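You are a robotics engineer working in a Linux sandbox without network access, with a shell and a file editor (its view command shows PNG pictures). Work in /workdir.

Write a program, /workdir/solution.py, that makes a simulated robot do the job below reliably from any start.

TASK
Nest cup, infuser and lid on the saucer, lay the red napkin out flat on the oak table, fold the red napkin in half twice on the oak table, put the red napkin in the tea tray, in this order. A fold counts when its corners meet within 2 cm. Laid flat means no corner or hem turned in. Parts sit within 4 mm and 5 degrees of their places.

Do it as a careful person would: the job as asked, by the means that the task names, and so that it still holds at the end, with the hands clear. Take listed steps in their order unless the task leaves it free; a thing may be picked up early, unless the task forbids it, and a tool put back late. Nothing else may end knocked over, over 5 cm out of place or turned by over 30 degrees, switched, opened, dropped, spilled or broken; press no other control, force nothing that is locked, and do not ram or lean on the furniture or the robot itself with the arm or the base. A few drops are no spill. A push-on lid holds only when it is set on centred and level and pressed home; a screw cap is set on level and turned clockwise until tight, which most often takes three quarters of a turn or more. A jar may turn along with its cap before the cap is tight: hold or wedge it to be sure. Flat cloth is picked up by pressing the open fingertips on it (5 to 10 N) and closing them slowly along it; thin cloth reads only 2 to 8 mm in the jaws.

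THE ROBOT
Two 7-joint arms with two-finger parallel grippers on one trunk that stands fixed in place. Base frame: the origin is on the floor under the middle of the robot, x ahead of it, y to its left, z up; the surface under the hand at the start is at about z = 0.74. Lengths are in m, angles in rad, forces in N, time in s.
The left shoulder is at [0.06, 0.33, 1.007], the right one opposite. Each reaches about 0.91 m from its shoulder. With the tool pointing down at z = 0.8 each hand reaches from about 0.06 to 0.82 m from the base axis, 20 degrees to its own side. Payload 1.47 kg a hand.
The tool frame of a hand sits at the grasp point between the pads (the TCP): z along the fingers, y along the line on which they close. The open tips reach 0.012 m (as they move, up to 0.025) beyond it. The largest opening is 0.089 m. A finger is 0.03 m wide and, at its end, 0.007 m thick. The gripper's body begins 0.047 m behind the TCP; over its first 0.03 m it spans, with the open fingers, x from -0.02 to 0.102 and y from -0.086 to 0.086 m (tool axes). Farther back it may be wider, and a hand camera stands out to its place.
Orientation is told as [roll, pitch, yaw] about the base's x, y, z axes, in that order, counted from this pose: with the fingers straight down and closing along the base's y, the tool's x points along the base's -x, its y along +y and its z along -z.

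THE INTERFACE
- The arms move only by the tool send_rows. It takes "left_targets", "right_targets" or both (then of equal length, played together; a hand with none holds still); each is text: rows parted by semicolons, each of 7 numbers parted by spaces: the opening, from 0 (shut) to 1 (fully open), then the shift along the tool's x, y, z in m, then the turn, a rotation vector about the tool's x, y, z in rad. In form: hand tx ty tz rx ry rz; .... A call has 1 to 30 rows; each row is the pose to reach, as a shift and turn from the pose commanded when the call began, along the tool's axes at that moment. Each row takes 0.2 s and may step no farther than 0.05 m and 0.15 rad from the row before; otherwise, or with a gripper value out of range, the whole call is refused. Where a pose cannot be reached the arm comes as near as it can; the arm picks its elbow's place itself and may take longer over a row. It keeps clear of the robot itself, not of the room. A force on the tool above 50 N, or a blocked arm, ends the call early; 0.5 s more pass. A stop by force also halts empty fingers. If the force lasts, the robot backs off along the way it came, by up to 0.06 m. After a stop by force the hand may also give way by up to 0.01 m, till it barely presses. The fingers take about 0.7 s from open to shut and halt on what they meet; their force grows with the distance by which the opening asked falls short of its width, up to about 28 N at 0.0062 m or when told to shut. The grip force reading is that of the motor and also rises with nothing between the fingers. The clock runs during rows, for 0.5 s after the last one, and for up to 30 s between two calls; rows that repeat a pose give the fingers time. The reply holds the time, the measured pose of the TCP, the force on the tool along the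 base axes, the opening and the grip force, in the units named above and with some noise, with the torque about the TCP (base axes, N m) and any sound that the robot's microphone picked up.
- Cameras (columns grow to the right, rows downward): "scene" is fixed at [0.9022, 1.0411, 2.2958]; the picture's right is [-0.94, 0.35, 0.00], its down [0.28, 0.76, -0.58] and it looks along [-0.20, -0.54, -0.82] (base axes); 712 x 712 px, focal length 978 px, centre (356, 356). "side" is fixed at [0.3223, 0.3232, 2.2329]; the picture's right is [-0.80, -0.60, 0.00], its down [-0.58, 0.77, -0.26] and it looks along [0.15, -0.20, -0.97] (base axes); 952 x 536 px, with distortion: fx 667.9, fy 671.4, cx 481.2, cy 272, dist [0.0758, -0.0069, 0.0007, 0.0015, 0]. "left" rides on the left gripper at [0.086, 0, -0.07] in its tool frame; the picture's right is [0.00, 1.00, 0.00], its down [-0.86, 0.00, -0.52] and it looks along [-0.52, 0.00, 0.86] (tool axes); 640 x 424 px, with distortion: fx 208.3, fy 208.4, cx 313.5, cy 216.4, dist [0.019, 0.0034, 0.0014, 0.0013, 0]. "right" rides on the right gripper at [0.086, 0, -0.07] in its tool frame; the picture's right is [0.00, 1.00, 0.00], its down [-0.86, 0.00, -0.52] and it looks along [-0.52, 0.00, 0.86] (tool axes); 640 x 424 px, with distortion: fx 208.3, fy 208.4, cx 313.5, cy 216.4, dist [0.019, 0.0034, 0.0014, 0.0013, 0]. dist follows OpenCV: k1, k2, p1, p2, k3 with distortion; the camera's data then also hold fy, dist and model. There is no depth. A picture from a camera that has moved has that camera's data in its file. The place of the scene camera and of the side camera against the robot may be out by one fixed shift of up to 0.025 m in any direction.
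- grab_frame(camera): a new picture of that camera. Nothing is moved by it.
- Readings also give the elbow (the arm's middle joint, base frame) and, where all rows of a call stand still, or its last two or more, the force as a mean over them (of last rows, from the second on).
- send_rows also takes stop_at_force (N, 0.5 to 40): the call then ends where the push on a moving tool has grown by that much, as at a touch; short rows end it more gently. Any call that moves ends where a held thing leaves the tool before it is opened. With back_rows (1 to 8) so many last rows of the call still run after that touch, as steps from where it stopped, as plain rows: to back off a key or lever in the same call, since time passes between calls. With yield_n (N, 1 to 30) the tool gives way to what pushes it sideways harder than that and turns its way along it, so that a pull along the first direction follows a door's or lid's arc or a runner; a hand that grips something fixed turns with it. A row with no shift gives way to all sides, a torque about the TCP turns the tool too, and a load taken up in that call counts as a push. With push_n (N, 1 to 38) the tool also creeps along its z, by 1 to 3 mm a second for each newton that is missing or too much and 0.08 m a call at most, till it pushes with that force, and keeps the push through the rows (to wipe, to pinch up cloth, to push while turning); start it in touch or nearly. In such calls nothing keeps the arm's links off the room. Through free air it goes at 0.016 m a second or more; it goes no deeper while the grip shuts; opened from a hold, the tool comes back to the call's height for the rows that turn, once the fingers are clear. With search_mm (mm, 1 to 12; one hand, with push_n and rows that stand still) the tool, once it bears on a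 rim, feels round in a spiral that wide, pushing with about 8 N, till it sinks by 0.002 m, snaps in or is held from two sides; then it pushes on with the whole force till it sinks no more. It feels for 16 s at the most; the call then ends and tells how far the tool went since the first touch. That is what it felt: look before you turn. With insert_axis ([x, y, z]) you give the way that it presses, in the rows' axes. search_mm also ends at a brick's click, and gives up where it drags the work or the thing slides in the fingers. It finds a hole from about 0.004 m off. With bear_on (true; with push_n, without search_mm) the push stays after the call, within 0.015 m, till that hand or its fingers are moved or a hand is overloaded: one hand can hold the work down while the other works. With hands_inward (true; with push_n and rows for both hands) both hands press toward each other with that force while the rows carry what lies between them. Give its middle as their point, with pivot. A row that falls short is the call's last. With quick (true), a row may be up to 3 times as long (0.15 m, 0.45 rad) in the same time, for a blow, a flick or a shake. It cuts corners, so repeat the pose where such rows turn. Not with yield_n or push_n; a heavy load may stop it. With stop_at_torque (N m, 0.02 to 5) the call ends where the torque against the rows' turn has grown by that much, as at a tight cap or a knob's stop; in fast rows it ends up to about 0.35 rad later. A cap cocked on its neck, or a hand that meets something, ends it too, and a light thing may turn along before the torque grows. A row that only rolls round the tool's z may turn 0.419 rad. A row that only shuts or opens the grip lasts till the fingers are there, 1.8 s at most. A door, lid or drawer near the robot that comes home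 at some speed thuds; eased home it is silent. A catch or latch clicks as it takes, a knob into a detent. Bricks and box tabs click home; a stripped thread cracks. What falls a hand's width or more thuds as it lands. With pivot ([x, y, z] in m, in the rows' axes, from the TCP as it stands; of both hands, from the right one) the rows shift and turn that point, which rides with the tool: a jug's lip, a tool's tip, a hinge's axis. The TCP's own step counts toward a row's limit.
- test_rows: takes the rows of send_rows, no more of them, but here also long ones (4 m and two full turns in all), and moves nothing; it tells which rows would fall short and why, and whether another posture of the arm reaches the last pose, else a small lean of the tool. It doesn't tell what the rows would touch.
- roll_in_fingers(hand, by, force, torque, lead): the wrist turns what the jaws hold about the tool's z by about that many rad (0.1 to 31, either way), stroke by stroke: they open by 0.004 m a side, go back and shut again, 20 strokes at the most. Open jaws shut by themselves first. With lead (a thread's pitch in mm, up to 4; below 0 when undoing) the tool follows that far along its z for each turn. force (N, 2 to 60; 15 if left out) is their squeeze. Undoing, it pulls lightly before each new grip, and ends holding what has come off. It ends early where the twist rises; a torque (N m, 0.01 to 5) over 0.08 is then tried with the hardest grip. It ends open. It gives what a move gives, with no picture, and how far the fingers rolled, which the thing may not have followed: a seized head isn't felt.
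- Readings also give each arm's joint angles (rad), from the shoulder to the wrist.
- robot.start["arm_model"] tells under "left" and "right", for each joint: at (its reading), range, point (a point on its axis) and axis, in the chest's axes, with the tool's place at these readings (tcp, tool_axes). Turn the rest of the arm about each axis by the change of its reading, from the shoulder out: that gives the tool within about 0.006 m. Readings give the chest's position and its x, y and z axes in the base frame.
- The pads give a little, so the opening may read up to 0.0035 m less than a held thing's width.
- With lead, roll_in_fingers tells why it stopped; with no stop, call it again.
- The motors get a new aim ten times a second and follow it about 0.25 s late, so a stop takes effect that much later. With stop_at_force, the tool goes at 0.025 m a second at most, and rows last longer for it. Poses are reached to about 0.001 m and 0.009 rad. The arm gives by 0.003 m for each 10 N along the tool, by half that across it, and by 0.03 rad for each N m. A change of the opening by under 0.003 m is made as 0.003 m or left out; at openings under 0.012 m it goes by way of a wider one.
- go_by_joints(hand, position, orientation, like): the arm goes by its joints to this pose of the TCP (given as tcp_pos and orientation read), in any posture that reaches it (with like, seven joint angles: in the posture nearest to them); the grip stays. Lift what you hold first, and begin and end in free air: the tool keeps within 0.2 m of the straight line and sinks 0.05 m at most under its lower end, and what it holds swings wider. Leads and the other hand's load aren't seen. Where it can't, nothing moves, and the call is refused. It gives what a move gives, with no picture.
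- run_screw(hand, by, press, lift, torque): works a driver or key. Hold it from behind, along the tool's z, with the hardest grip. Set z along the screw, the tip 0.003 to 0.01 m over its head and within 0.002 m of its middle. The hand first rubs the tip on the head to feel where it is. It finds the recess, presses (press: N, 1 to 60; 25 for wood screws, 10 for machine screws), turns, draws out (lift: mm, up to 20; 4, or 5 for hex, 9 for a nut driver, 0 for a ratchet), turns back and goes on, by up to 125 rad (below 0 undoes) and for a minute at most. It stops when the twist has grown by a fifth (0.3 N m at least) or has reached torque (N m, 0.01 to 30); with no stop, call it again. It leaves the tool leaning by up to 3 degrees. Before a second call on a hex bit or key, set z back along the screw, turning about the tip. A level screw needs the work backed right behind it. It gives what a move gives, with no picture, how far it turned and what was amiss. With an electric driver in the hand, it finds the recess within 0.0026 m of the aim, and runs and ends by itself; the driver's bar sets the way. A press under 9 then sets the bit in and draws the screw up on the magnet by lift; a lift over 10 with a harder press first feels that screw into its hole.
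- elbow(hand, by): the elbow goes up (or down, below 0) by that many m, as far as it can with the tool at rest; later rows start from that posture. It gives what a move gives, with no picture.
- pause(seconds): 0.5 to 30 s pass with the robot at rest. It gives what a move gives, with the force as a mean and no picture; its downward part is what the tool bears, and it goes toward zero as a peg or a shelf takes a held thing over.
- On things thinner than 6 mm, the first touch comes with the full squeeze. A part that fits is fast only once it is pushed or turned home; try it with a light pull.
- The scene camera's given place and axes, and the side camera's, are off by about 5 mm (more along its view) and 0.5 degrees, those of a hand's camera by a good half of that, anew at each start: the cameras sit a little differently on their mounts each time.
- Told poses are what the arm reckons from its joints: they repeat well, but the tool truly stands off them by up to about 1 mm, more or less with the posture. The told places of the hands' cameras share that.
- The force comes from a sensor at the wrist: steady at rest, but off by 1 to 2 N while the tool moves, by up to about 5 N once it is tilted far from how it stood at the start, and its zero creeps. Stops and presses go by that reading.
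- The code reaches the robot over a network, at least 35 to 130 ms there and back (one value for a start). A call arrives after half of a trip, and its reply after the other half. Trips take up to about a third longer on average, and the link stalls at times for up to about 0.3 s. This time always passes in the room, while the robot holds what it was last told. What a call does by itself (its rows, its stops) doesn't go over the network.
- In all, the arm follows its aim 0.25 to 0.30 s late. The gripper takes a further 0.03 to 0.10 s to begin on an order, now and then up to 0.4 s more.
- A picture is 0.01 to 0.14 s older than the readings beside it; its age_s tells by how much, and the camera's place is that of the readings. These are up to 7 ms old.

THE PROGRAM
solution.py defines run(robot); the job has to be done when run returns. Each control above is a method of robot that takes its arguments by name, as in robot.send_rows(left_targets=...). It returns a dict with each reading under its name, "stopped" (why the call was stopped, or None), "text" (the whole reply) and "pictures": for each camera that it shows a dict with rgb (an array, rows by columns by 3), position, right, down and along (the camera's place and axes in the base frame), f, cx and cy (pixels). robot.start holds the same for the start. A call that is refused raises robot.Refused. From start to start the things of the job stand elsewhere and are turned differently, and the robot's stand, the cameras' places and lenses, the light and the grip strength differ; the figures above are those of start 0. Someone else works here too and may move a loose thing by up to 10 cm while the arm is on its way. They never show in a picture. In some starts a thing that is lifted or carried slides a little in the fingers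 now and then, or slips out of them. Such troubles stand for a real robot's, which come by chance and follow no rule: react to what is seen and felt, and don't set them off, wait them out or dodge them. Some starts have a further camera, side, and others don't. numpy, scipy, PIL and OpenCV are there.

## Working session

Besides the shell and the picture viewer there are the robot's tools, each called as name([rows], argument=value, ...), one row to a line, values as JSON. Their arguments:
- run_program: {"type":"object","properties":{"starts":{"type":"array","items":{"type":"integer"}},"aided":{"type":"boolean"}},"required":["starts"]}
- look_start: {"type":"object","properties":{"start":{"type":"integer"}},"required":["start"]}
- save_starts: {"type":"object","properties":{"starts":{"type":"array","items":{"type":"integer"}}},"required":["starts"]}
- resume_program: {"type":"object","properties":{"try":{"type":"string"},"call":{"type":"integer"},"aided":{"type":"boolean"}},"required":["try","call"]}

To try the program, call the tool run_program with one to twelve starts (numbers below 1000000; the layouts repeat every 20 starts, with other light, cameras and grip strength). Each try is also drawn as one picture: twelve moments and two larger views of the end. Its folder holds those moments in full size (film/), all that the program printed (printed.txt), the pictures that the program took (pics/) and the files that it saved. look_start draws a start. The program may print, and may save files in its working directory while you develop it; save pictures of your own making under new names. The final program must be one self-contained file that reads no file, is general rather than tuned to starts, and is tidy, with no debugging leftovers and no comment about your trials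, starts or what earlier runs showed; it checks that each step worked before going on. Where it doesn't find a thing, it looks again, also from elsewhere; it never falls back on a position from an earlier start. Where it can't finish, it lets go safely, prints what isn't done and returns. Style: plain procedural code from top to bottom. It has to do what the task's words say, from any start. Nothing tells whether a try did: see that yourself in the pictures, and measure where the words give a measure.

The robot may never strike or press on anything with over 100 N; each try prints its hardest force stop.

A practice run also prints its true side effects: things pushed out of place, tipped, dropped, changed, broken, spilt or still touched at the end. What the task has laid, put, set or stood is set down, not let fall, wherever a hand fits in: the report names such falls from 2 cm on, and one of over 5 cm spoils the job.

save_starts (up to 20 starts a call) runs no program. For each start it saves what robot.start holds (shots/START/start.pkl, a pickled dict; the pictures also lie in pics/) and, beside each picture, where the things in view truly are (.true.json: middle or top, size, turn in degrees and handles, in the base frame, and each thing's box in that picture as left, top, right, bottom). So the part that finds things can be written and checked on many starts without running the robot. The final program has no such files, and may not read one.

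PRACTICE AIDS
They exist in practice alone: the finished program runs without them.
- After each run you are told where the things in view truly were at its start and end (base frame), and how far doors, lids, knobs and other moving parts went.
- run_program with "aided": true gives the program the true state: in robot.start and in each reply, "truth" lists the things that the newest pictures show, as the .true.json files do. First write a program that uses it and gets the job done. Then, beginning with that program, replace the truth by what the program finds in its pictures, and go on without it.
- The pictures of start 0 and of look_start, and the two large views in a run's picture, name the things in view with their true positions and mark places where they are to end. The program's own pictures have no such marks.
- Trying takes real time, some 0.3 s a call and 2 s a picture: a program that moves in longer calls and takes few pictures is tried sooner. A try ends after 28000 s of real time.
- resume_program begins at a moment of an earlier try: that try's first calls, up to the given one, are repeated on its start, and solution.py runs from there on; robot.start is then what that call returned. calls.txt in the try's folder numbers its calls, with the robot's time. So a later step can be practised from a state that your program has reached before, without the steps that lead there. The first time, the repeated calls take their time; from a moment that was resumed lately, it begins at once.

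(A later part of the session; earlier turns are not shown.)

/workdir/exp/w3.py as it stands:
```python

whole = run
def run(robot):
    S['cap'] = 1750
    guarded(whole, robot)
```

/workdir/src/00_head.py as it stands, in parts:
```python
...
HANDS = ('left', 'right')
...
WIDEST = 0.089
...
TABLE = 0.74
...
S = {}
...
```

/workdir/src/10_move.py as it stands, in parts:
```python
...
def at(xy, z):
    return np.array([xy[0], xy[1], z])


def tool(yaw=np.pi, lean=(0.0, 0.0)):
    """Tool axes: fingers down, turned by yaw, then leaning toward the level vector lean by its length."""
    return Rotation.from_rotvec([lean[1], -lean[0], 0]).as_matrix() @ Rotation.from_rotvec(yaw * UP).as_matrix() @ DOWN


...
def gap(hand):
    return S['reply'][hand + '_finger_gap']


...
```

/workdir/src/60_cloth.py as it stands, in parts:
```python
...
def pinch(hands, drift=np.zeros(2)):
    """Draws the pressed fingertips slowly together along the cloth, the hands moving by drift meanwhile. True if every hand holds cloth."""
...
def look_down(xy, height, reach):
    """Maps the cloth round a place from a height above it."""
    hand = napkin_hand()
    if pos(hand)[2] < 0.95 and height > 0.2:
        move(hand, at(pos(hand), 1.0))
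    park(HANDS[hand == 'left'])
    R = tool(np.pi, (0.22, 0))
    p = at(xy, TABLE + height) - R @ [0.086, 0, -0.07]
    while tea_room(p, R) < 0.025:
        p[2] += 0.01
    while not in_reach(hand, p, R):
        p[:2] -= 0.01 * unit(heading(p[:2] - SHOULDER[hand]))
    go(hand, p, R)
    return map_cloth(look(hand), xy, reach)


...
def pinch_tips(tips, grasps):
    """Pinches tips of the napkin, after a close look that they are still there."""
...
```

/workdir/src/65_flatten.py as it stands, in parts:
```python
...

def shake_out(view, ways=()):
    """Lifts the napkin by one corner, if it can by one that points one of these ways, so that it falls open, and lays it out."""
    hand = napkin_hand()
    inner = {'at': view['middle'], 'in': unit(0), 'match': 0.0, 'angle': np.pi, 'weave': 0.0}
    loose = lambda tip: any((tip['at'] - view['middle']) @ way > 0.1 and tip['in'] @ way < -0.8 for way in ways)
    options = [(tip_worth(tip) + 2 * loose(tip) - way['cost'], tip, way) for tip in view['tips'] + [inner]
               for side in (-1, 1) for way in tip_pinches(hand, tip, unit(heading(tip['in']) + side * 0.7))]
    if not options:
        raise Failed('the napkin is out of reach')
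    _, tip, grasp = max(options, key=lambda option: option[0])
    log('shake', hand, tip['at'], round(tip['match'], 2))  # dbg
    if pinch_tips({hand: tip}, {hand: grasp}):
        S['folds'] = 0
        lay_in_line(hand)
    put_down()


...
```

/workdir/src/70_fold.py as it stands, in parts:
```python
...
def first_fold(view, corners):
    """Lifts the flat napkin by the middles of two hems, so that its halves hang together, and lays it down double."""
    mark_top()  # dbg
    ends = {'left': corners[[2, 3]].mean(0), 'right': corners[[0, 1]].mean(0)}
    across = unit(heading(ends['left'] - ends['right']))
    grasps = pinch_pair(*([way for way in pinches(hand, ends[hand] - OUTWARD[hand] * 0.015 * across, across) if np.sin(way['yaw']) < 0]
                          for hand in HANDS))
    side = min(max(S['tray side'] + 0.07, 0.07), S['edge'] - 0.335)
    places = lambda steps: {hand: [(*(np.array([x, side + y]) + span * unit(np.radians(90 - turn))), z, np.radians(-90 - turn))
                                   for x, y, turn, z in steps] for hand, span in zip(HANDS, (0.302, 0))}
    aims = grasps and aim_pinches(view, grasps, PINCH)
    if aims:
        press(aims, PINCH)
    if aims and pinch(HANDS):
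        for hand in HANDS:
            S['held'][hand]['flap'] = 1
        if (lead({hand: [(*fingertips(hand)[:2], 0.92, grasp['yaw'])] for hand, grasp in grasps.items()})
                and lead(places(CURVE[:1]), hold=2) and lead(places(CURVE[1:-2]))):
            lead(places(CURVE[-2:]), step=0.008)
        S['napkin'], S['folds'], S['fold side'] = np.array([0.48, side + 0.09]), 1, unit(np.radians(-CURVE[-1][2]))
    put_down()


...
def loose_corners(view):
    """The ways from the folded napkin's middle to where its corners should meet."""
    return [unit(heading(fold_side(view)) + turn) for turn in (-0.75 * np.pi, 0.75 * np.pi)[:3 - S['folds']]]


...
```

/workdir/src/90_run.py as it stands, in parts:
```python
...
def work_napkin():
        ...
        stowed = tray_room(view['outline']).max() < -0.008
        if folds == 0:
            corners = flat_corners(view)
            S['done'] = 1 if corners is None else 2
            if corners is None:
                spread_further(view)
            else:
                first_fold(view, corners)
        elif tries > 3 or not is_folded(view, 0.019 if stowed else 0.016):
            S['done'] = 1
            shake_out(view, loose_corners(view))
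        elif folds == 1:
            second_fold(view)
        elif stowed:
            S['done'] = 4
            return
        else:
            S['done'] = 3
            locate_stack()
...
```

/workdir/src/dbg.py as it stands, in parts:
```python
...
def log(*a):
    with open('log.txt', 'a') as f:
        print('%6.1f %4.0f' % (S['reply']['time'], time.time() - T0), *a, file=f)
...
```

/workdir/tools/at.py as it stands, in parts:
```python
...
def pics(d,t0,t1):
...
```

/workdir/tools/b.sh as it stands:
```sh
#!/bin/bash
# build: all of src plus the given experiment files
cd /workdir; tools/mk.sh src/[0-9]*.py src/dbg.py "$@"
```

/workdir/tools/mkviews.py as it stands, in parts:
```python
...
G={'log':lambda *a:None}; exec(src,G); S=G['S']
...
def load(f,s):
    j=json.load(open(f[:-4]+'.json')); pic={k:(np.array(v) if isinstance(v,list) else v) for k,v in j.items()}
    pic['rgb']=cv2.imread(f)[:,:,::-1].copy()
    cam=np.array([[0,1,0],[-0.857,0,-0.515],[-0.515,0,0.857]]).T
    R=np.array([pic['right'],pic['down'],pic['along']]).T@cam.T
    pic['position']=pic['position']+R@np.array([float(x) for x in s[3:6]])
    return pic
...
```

View /workdir/view/m.png

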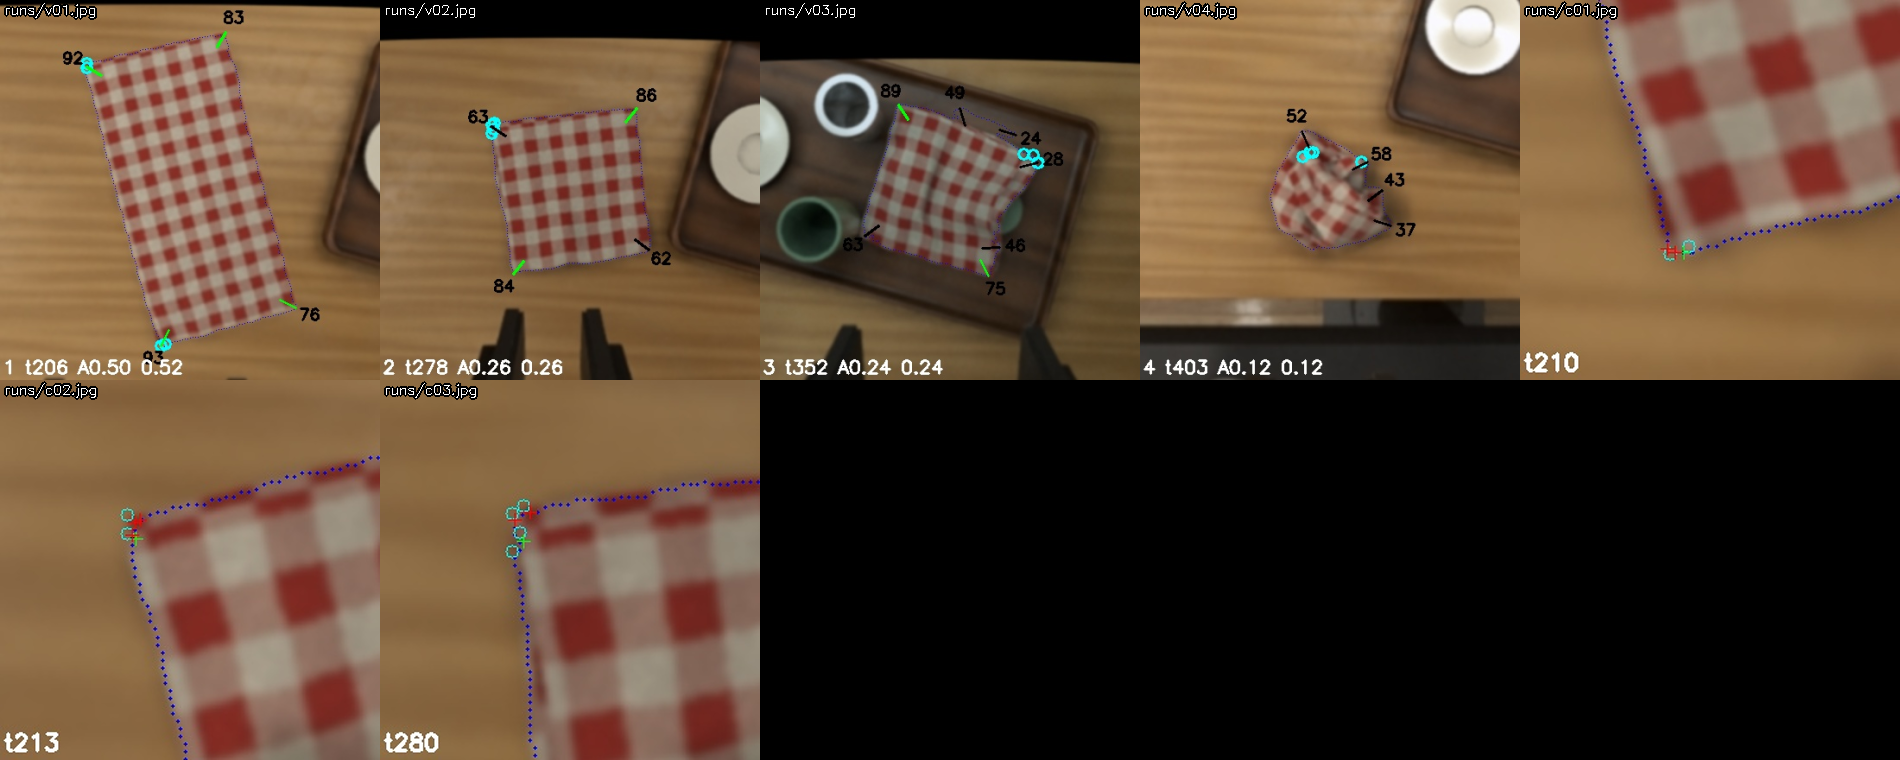

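```bash
cd /workdir; cat > tools/cv.py <<'E'
import sys; sys.path.insert(0,'/workdir/tools')
from mkviews import *
S.update(edge=0.542,tray=np.array([5.,5.])); S['tray way']=np.array([1.,0])
o,n,m=pics(glob.glob('/workdir/runs/199*')[0],209,211); pic=load(*o[0])
v=G['map_cloth'](pic,np.array([0.33,0.33]),0.12)
top=v['top']; c=G['outermost'](v,G['unit'](np.radians(150))); i,j=((c-v['corner'])/0.001).astype(int)
np.set_printoptions(linewidth=200,precision=2,suppress=True)
for di in (10,25):
    row=top[i+di,j-8:j+16]; print(v['mask'][i+di,j-8:j+16].astype(int)); print(row.T.astype(int))
    r,y=np.log(row[:,0]/row[:,1]),np.log(row[:,1]/row[:,2]); print(y); print(r-y)
E
python tools/cv.py
```

```text
[1 1 1 1 1 1 1 1 1 1 1 0 0 0 0 0 0 0 0 0 0 0 0 0]
[[125 126 131 138 142 145 146 142 130 116 112 118 129 137 142 146 149 152 153 155 155 156 156 157]
 [ 48  54  67  84  99 107 109 101  81  60  53  64  83  98 106 110 113 116 117 118 119 119 120 120]
 [ 40  45  58  74  87  94  96  89  70  49  40  45  57  65  69  71  73  75  76  76  77  77  77  77]]
[0.17 0.17 0.15 0.13 0.13 0.13 0.12 0.13 0.14 0.2  0.28 0.35 0.38 0.4  0.42 0.43 0.44 0.44 0.44 0.44 0.44 0.44 0.44 0.44]
[ 0.78  0.68  0.52  0.35  0.24  0.17  0.17  0.21  0.33  0.46  0.45  0.26  0.06 -0.06 -0.13 -0.15 -0.16 -0.17 -0.17 -0.17 -0.17 -0.17 -0.18 -0.18]
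[1 1 1 1 1 1 1 1 1 1 1 1 1 1 1 1 0 0 0 0 0 0 0 0]
[[146 147 148 149 150 149 149 151 156 163 167 169 166 155 141 134 134 138 143 148 151 154 156 158]
 [113 114 115 116 117 117 118 123 134 146 154 157 152 137 118 106 103 105 109 113 116 118 120 122]
 [ 99 100 101 101 102 102 103 108 118 129 137 139 135 120  99  83  75  72  72  74  75  77  78  79]]
[0.13 0.13 0.14 0.14 0.14 0.13 0.13 0.13 0.13 0.12 0.12 0.12 0.12 0.14 0.17 0.24 0.32 0.38 0.41 0.43 0.43 0.43 0.43 0.43]
[ 0.13  0.12  0.11  0.11  0.11  0.11  0.1   0.07  0.03 -0.01 -0.03 -0.04 -0.03 -0.02  0.   -0.01 -0.06 -0.12 -0.15 -0.16 -0.17 -0.17 -0.17 -0.17]
```

```bash
cd /workdir; ls runs/199*/film; tail -22 runs/199*/calls.txt | cut -c1-120
```

```text
00_205s.png
01_207s.png
02_213s.png
03_226s.png
04_249s.png
05_269s.png
06_278s.png
07_297s.png
08_318s.png
09_345s.png
10_378s.png
11_403s.png
230 355.3 s send_rows
231 355.4 s grab_frame
232 357.1 s send_rows
233 358.8 s send_rows
234 360.0 s send_rows
235 361.3 s send_rows
236 368.6 s send_rows
237 370.4 s send_rows
238 377.8 s send_rows
239 381.3 s send_rows
240 385.5 s send_rows
241 388.5 s send_rows
242 389.6 s send_rows
243 393.2 s send_rows
244 395.2 s send_rows
245 396.8 s send_rows
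246 398.8 s go_by_joints
247 400.7 s send_rows
248 400.8 s grab_frame
249 402.6 s send_rows
250 402.7 s grab_frame
251 403.0 s grab_frame
```

View /workdir/runs/199_start16/film.png

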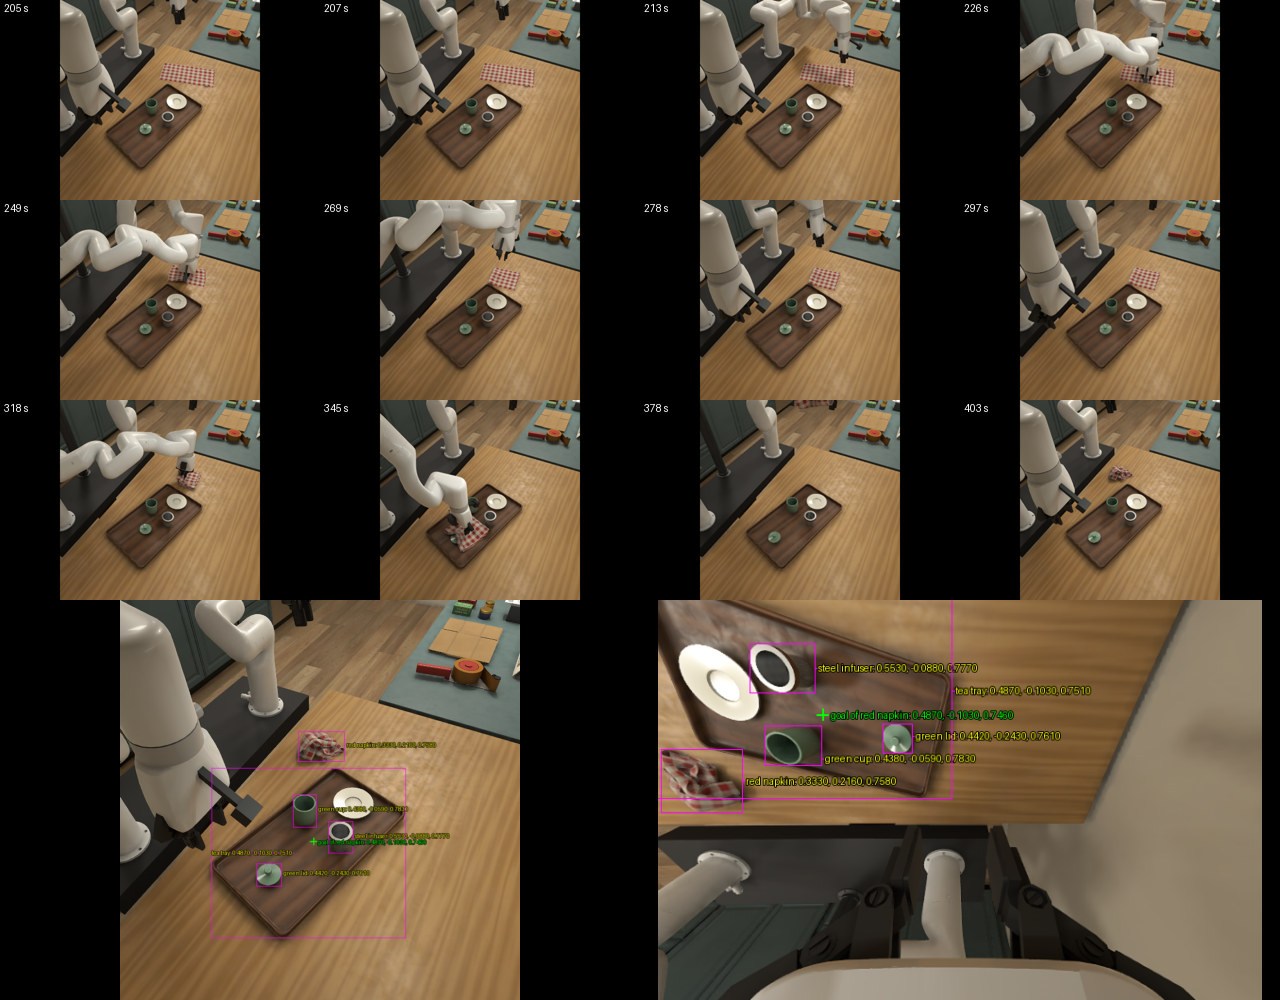

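```bash
cd /workdir; cat > tools/ed.py <<'E'
def sub(f,a,b,n=1):
    f='/workdir/src/'+f; s=open(f).read(); assert s.count(a)>=1,(f,a); open(f,'w').write(s.replace(a,b) if n==0 else s.replace(a,b,n))
def cut(f,a,b,new):
    f='/workdir/src/'+f; s=open(f).read(); i=s.index(a); j=s.index(b,i) if b else len(s); open(f,'w').write(s[:i]+new+s[j:])
E
PYTHONPATH=tools python - <<'E'
from ed import *
sub('60_cloth.py',"""    R = tool(np.pi, (0.22, 0))
    p = at(xy, TABLE + height) - R @ [0.086, 0, -0.07]
""","""    lean = np.clip(1.5 * (xy[0] - 0.3), 0, 0.22)
    R = tool(np.pi, (lean, 0))
    p = at(xy + [(0.22 - lean) * height, 0], TABLE + height) - R @ [0.086, 0, -0.07]
""")
sub('65_flatten.py',"def shake_out(view, ways=()):","def shake_out(view, ways=(), thickest=1.0):")
sub('65_flatten.py',"    if pinch_tips({hand: tip}, {hand: grasp}):\n","    if pinch_tips({hand: tip}, {hand: grasp}) and gap(hand) < thickest:\n")
sub('70_fold.py',"    if aims and pinch(HANDS):\n","    if aims and pinch(HANDS):\n        S['one layer'] = max(gap(hand) for hand in HANDS)\n")
sub('90_run.py',"shake_out(view, loose_corners(view))","shake_out(view, loose_corners(view), 1.3 * S['one layer'] if tries < 2 else WIDEST)")
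sub('90_run.py',"0.019 if stowed else 0.016","0.016 if stowed else 0.015")
sub('65_flatten.py',"thickest=1.0","thickest=WIDEST")
E
tools/b.sh exp/w3.py
```

```text
built
```

run_program(starts=[21,23,31,35,37,38], aided=true)

```text
start 21: the program ran to its end; ended at 166 s after 147 calls; force stops 0; side effects: none; picture: runs/200_start21/film.png
truly, at the start (base frame, m): green cup middle [0.543, -0.315, 0.783], turned 24.0 degrees; steel infuser middle [0.588, -0.416, 0.777], turned 24.0 degrees; green lid middle [0.474, -0.406, 0.761], turned 24.0 degrees; red napkin middle [0.694, 0.325, 0.758], its own corners [[0.73, 0.369, 0.74], [0.781, 0.297, 0.741], [0.674, 0.232, 0.742], [0.607, 0.413, 0.741]], 33% lying open; oak table top [0.674, -0.185, 0.74], turned 90.0 degrees; tea tray top [0.547, -0.374, 0.746], turned -156.0 degrees; tea tray middle [0.547, -0.374, 0.751], turned -156.0 degrees; saucer middle [0.692, -0.31, 0.752], turned 24.0 degrees
truly, at the end (base frame, m): green cup middle [0.691, -0.309, 0.787], turned 24.0 degrees; steel infuser middle [0.69, -0.31, 0.804], turned 24.0 degrees; green lid middle [0.474, -0.406, 0.761], turned 24.0 degrees; red napkin middle [0.694, 0.325, 0.758], its own corners [[0.73, 0.369, 0.74], [0.781, 0.297, 0.741], [0.674, 0.232, 0.742], [0.607, 0.413, 0.741]], 33% lying open; oak table top [0.674, -0.185, 0.74], turned 90.0 degrees; tea tray top [0.547, -0.374, 0.746], turned -156.0 degrees; tea tray middle [0.547, -0.374, 0.751], turned -156.0 degrees; saucer middle [0.692, -0.31, 0.752], turned 24.0 degrees
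Stopped: the infuser does not sit centred on the cup. Not done: nest the cup, the infuser and the lid on the saucer; lay the napkin flat; fold it twice; put it in the tray.

start 23: the program ran to its end; ended at 805 s after 419 calls; force stops 1, the hardest at 50 N; side effects: none; picture: runs/200_start23/film.png
truly, at the start (base frame, m): green cup middle [0.513, -0.147, 0.783], turned -96.0 degrees; steel infuser middle [0.403, -0.136, 0.777], turned -96.0 degrees; green lid middle [0.468, -0.042, 0.761], turned -96.0 degrees; red napkin middle [0.632, 0.459, 0.754], its own corners [[0.668, 0.499, 0.74], [0.729, 0.443, 0.741], [0.614, 0.321, 0.741], [0.502, 0.517, 0.741]], 37% lying open; oak table top [0.674, -0.035, 0.74], turned 90.0 degrees; tea tray top [0.46, -0.122, 0.746], turned 84.0 degrees; tea tray middle [0.46, -0.122, 0.751], turned 84.0 degrees; saucer middle [0.444, -0.279, 0.752], turned -96.0 degrees
truly, at the end (base frame, m): green cup middle [0.442, -0.278, 0.787], turned -96.0 degrees; steel infuser middle [0.441, -0.277, 0.804], turned -96.0 degrees; green lid middle [0.44, -0.277, 0.844], turned -96.0 degrees; red napkin middle [0.527, 0.336, 0.744], its own corners [[0.516, 0.509, 0.741], [0.522, 0.18, 0.741], [0.475, 0.189, 0.741], [0.564, 0.461, 0.75]], 27% lying open; oak table top [0.674, -0.035, 0.74], turned 90.0 degrees; tea tray top [0.46, -0.122, 0.746], turned 84.0 degrees; saucer middle [0.444, -0.279, 0.752], turned -96.0 degrees; tea tray middle [0.46, -0.122, 0.751], turned 84.0 degrees
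Stopped: time. Not done: lay the napkin flat; fold it twice; put it in the tray.

start 31: the program ran to its end; ended at 748 s after 449 calls; force stops 0; side effects: none; picture: runs/200_start31/film.png
truly, at the start (base frame, m): green cup middle [0.474, -0.355, 0.783], turned 179.0 degrees; steel infuser middle [0.476, -0.245, 0.777], turned 179.0 degrees; green lid middle [0.575, -0.303, 0.761], turned 179.0 degrees; red napkin middle [0.557, 0.316, 0.759], its own corners [[0.583, 0.366, 0.741], [0.653, 0.298, 0.741], [0.577, 0.169, 0.741], [0.444, 0.367, 0.743]], 31% lying open; oak table top [0.624, -0.185, 0.74], turned 90.0 degrees; tea tray top [0.495, -0.301, 0.746], turned -1.0 degrees; tea tray middle [0.495, -0.301, 0.751], turned -1.0 degrees; saucer middle [0.337, -0.297, 0.752], turned 179.0 degrees
truly, at the end (base frame, m): green cup middle [0.337, -0.297, 0.787], turned 179.0 degrees; steel infuser middle [0.336, -0.297, 0.804], turned 179.0 degrees; green lid middle [0.336, -0.297, 0.844], turned 178.0 degrees; red napkin middle [0.469, 0.103, 0.743], its own corners [[0.31, 0.273, 0.741], [0.621, 0.235, 0.741], [0.579, -0.061, 0.741], [0.308, -0.052, 0.741]], 90% lying open; oak table top [0.624, -0.185, 0.74], turned 90.0 degrees; tea tray top [0.495, -0.301, 0.746], turned -1.0 degrees; tea tray middle [0.495, -0.301, 0.751], turned -1.0 degrees; saucer middle [0.337, -0.297, 0.752], turned 179.0 degrees
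Stopped: time. Not done: lay the napkin flat; fold it twice; put it in the tray.

start 35: the program ran to its end; ended at 772 s after 431 calls; force stops 0; side effects: none; picture: runs/200_start35/film.png
truly, at the start (base frame, m): green cup middle [0.548, -0.418, 0.783], turned -169.0 degrees; steel infuser middle [0.527, -0.309, 0.777], turned -169.0 degrees; green lid middle [0.636, -0.345, 0.761], turned -169.0 degrees; red napkin middle [0.614, 0.307, 0.756], its own corners [[0.654, 0.347, 0.74], [0.695, 0.268, 0.741], [0.585, 0.144, 0.741], [0.522, 0.383, 0.741]], 33% lying open; oak table top [0.674, -0.185, 0.74], turned 90.0 degrees; tea tray top [0.557, -0.36, 0.746], turned 11.0 degrees; saucer middle [0.402, -0.389, 0.752], turned -169.0 degrees; tea tray middle [0.557, -0.36, 0.751], turned 11.0 degrees
truly, at the end (base frame, m): green cup middle [0.401, -0.388, 0.787], turned -169.0 degrees; steel infuser middle [0.4, -0.388, 0.804], turned -170.0 degrees; green lid middle [0.399, -0.388, 0.844], turned -170.0 degrees; red napkin middle [0.471, 0.098, 0.741], its own corners [[0.639, 0.267, 0.741], [0.325, 0.25, 0.756], [0.308, -0.073, 0.742], [0.637, -0.052, 0.742]], 99% lying open; oak table top [0.674, -0.185, 0.74], turned 90.0 degrees; tea tray top [0.557, -0.36, 0.746], turned 11.0 degrees; saucer middle [0.402, -0.389, 0.752], turned -169.0 degrees; tea tray middle [0.557, -0.36, 0.751], turned 11.0 degrees
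Stopped: time. Not done: lay the napkin flat; fold it twice; put it in the tray.

start 37: the program ran to its end; ended at 717 s after 402 calls; force stops 0; side effects: none; picture: runs/200_start37/film.png
truly, at the start (base frame, m): green cup middle [0.506, -0.298, 0.783], turned -93.0 degrees; steel infuser middle [0.396, -0.291, 0.777], turned -93.0 degrees; green lid middle [0.457, -0.195, 0.761], turned -93.0 degrees; red napkin middle [0.692, 0.328, 0.756], its own corners [[0.716, 0.386, 0.74], [0.789, 0.364, 0.761], [0.748, 0.173, 0.741], [0.573, 0.387, 0.741]], 36% lying open; oak table top [0.674, -0.135, 0.74], turned 90.0 degrees; tea tray top [0.452, -0.275, 0.746], turned 87.0 degrees; tea tray middle [0.452, -0.275, 0.751], turned 87.0 degrees; saucer middle [0.443, -0.433, 0.752], turned -93.0 degrees
truly, at the end (base frame, m): green cup middle [0.441, -0.432, 0.787], turned -93.0 degrees; steel infuser middle [0.44, -0.433, 0.804], turned -93.0 degrees; green lid middle [0.439, -0.434, 0.844], turned -94.0 degrees; red napkin middle [0.524, 0.113, 0.743], its own corners [[0.585, 0.208, 0.741], [0.581, 0.208, 0.743], [0.576, 0.208, 0.741], [0.584, 0.207, 0.741]], 26% lying open; oak table top [0.674, -0.135, 0.74], turned 90.0 degrees; tea tray top [0.452, -0.275, 0.746], turned 87.0 degrees; saucer middle [0.442, -0.432, 0.752], turned -93.0 degrees; tea tray middle [0.452, -0.275, 0.751], turned 87.0 degrees
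Stopped: time. Not done: fold it twice; put it in the tray.

start 38: the program ran to its end; ended at 119 s after 87 calls; force stops 0; side effects: none; picture: runs/200_start38/film.png
truly, at the start (base frame, m): green cup middle [0.594, -0.283, 0.783], turned -53.0 degrees; steel infuser middle [0.506, -0.349, 0.777], turned -53.0 degrees; green lid middle [0.49, -0.236, 0.761], turned -53.0 degrees; red napkin middle [0.641, 0.385, 0.758], its own corners [[0.67, 0.431, 0.74], [0.73, 0.39, 0.741], [0.673, 0.256, 0.741], [0.538, 0.421, 0.741]], 30% lying open; oak table top [0.674, -0.085, 0.74], turned 90.0 degrees; tea tray top [0.538, -0.3, 0.746], turned 127.0 degrees; tea tray middle [0.538, -0.3, 0.751], turned 127.0 degrees
truly, at the end (base frame, m): green cup middle [0.631, -0.426, 0.787], turned -53.0 degrees; steel infuser middle [0.632, -0.425, 0.804], turned -53.0 degrees; green lid middle [0.631, -0.425, 0.844], turned -53.0 degrees; red napkin middle [0.641, 0.385, 0.758], its own corners [[0.67, 0.431, 0.74], [0.73, 0.39, 0.741], [0.673, 0.256, 0.741], [0.538, 0.421, 0.741]], 30% lying open; oak table top [0.674, -0.085, 0.74], turned 90.0 degrees; tea tray top [0.538, -0.3, 0.746], turned 127.0 degrees; tea tray middle [0.538, -0.3, 0.751], turned 127.0 degrees; saucer middle [0.633, -0.426, 0.752], turned -53.0 degrees
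Stopped: the lid is not found standing. Not done: nest the cup, the infuser and the lid on the saucer; lay the napkin flat; fold it twice; put it in the tray.
```

```bash
cd /workdir && ls runs | tail -8 && wc -l src/*.py && for s in 21 38; do echo == $s; grep -vE "TRUE|uneven" runs/200_start$s/log.txt | tail -60 | cut -c1-220; done
```

```text
198_start16
199_start16
200_start21
200_start23
200_start31
200_start35
200_start37
200_start38
   26 src/00_head.py
  111 src/10_move.py
   24 src/20_cam.py
   43 src/25_survey.py
   82 src/30_see_tea.py
  171 src/35_see_cloth.py
   67 src/50_survey.py
  170 src/55_tea.py
  286 src/60_cloth.py
  173 src/65_flatten.py
  185 src/70_fold.py
   70 src/75_stow.py
   68 src/90_run.py
  100 src/dbg.py
 1576 total
== 21
  12.8    9 tray [ 0.545 -0.375] 24.000000000000004 0.69578654
  18.9   14 shift left [-0.0006 -0.005  -0.0021]
  21.3   15 edge 0.434
  22.1   17 find saucer (array([ 0.6889, -0.3094]), 0.8783162832260132)
  23.4   18 find cup (array([ 0.5418, -0.3133]), 0.8777909278869629)
  26.4   21    near cup [ 0.5422 -0.3156] 0.89
  29.9   24    near cup [ 0.5435 -0.3155] 0.83
  33.0   26 gripped cup 0.058
  36.2   30    near saucer [ 0.6904 -0.31  ] 0.81
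  36.2   31    held cup [ 0.0626 -0.1178] dz 0 0.82
  40.3   35    stop: stopped in row 7 (right hand): the force on the tool changed by as much as was asked; the commanded pose now lies on the row's line, as far along as the tool got {'right': array([ 0.6909, -0.3096,  0
  40.3   35 down cup high 0.0006 [0.3, 0.0, -0.3] 0.058
  44.8   39    near cup [ 0.6888 -0.3097] 0.84
  46.5   41 find infuser (array([ 0.5844, -0.4144]), 0.7702441811561584)
  49.8   44    near infuser [ 0.5861 -0.4164] 0.71
  52.7   47    near infuser [ 0.5863 -0.4166] 0.73
  55.0   49 gripped infuser 0.0571
  59.0   55    near cup [ 0.689 -0.31 ] 0.80
  59.0   55    held infuser [ 1.4748 -0.2327] dz 1 0.87
  65.2   62    stop: stopped in row 18 (right hand): the force on the tool changed by as much as was asked; the commanded pose now lies on the row's line, as far along as the tool got {'right': array([ 0.6878, -0.31  ,  
  65.2   62 down infuser high 0.0016 [0.5, -0.3, 0.1] 0.0571
  69.8   66    near infuser [ 0.6883 -0.3105] 0.69
  71.6   68 find infuser (array([ 0.6904, -0.3125]), 0.6096144914627075)
  76.5   72    near infuser [ 0.6636 -0.3118] 0.37
  77.5   73    near infuser [ 0.6779 -0.3106] 0.47
  78.5   74    near infuser [ 0.6741 -0.3109] 0.41
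  81.5   77    near infuser [ 0.6472 -0.3108] 0.24
  84.0   79    near infuser [ 0.6881 -0.3104] 0.68
  85.7   82 find infuser (array([ 0.6905, -0.3116]), 0.6003727912902832)
  90.6   85    near infuser [ 0.6618 -0.3116] 0.37
  91.5   87    near infuser [ 0.6785 -0.3103] 0.46
  92.4   88    near infuser [ 0.6745 -0.3106] 0.39
  95.5   91    near infuser [ 0.6676 -0.3119] 0.22
  98.0   93    near infuser [ 0.688  -0.3106] 0.67
  99.7   95 find infuser (array([ 0.6904, -0.3124]), 0.614769458770752)
 103.9   99    near infuser [ 0.671  -0.3107] 0.44
 105.6  101    near infuser [ 0.6759 -0.3109] 0.40
 108.5  104    near infuser [ 0.6542 -0.3159] 0.30
 111.2  107    near infuser [ 0.688  -0.3104] 0.67
 113.0  109 find infuser (array([ 0.6901, -0.3125]), 0.6162310838699341)
 117.9  113    near infuser [ 0.6702 -0.3104] 0.44
 118.8  114    near infuser [ 0.6765 -0.3109] 0.41
 121.9  116    near infuser [ 0.6663 -0.3105] 0.21
 124.4  119    near infuser [ 0.6884 -0.3106] 0.66
 126.1  120 find infuser (array([ 0.6901, -0.3115]), 0.6144028902053833)
 131.0  124    near infuser [ 0.6636 -0.3108] 0.38
 131.9  125    near infuser [ 0.6779 -0.3107] 0.47
 132.8  126    near infuser [ 0.6741 -0.3106] 0.42
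 135.9  128    near infuser [ 0.6565 -0.3148] 0.23
 138.4  131    near infuser [ 0.6884 -0.3105] 0.68
 140.1  132 find infuser (array([ 0.6907, -0.3113]), 0.5898808836936951)
 145.0  135    near infuser [ 0.6611 -0.3112] 0.37
 145.9  137    near infuser [ 0.6786 -0.3105] 0.49
 146.8  138    near infuser [ 0.6737 -0.3109] 0.44
 149.9  140    near infuser [ 0.6595 -0.3097] 0.30
 152.6  142    near infuser [ 0.6884 -0.3106] 0.68
 154.4  144 find infuser (array([ 0.4988, -0.3842]), 0.57542884349823)
 157.7  146    near infuser [ 0.5781 -0.2984] 0.19
 160.6  148    near infuser [ 0.6882 -0.3106] 0.69
 163.1  151 find infuser (array([ 0.6905, -0.3125]), 0.6033347845077515)
== 38
   9.9    6 shift right [-0.0008 -0.0016  0.0003]
  13.0    9 tray [ 0.535 -0.3  ] 127.50000000000001 0.78856015
  17.3   13 shift left [-0.0028  0.0008  0.0024]
  19.7   15 edge 0.544
  20.5   16 find saucer (array([ 0.632 , -0.4244]), 0.8792288899421692)
  21.8   18 find cup (array([ 0.5936, -0.2821]), 0.9058957099914551)
  25.1   21    near cup [ 0.5945 -0.2829] 0.91
  28.7   23    near cup [ 0.596  -0.2836] 0.76
  31.7   26 gripped cup 0.0581
  36.2   31    near saucer [ 0.6324 -0.4267] 0.79
  36.2   31    held cup [ 0.5929 -0.3636] dz 0 0.79
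  40.3   35    stop: stopped in row 7 (right hand): the force on the tool changed by as much as was asked; the commanded pose now lies on the row's line, as far along as the tool got {'right': array([ 0.6328, -0.4262,  0
  40.3   35 down cup high 0.0002 [0.3, -0.1, -0.4] 0.0581
  45.1   39    near cup [ 0.6301 -0.4266] 0.86
  47.3   42 find infuser (array([ 0.5055, -0.3485]), 0.7749547362327576)
  51.1   45    near infuser [ 0.5057 -0.3492] 0.86
  54.1   48    near infuser [ 0.5067 -0.35  ] 0.88
  57.4   50 gripped infuser 0.0581
  61.2   55    near cup [ 0.6304 -0.4259] 0.85
  61.2   55    held infuser [-2.1741  0.1133] dz -2 0.89
  67.7   61    stop: stopped in row 19 (right hand): the force on the tool changed by as much as was asked; the commanded pose now lies on the row's line, as far along as the tool got {'right': array([ 0.633 , -0.4258,  
  67.7   61 down infuser high -0.0010 [0.2, 0.2, 0.6] 0.0581
  72.3   65    near infuser [ 0.6306 -0.4251] 0.69
  74.3   68 find infuser (array([ 0.5103, -0.2359]), 0.5483734011650085)
  77.4   70    near infuser [ 0.6322 -0.2061] 0.11
  79.8   72    near infuser [ 0.6305 -0.4264] 0.74
  81.9   75 find lid (array([ 0.4888, -0.2351]), 0.7904019951820374)
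  85.6   78    near lid [ 0.49   -0.2362] 0.87
  88.6   81    near lid [ 0.4914 -0.2367] 0.74
  91.7   83 gripped lid 0.0175
  97.7   91    near infuser [ 0.631  -0.4261] 0.68
  97.7   91    held lid [-0.8888 -0.3409] dz -3 0.52
 102.0   97    stop: stopped in row 8 (right hand): the force on the tool changed by as much as was asked; the commanded pose now lies on the row's line, as far along as the tool got {'right': array([ 0.632 , -0.4257,  0
 102.0   97 down lid high -0.0026 [0.2, 0.4, 0.2] 0.0175
 106.5  102    near lid [ 0.6303 -0.4258] 0.69
 108.7  105 find lid (array([ 0.6187, -0.4729]), 0.302921861410141)
 110.8  108 find lid (array([ 0.618 , -0.5039]), 0.3574616014957428)
 113.7  110 find lid (array([ 0.612, -0.447]), 0.28811556100845337)
 116.8  113 find lid (array([ 0.6444, -0.4675]), 0.0728607252240181)
```

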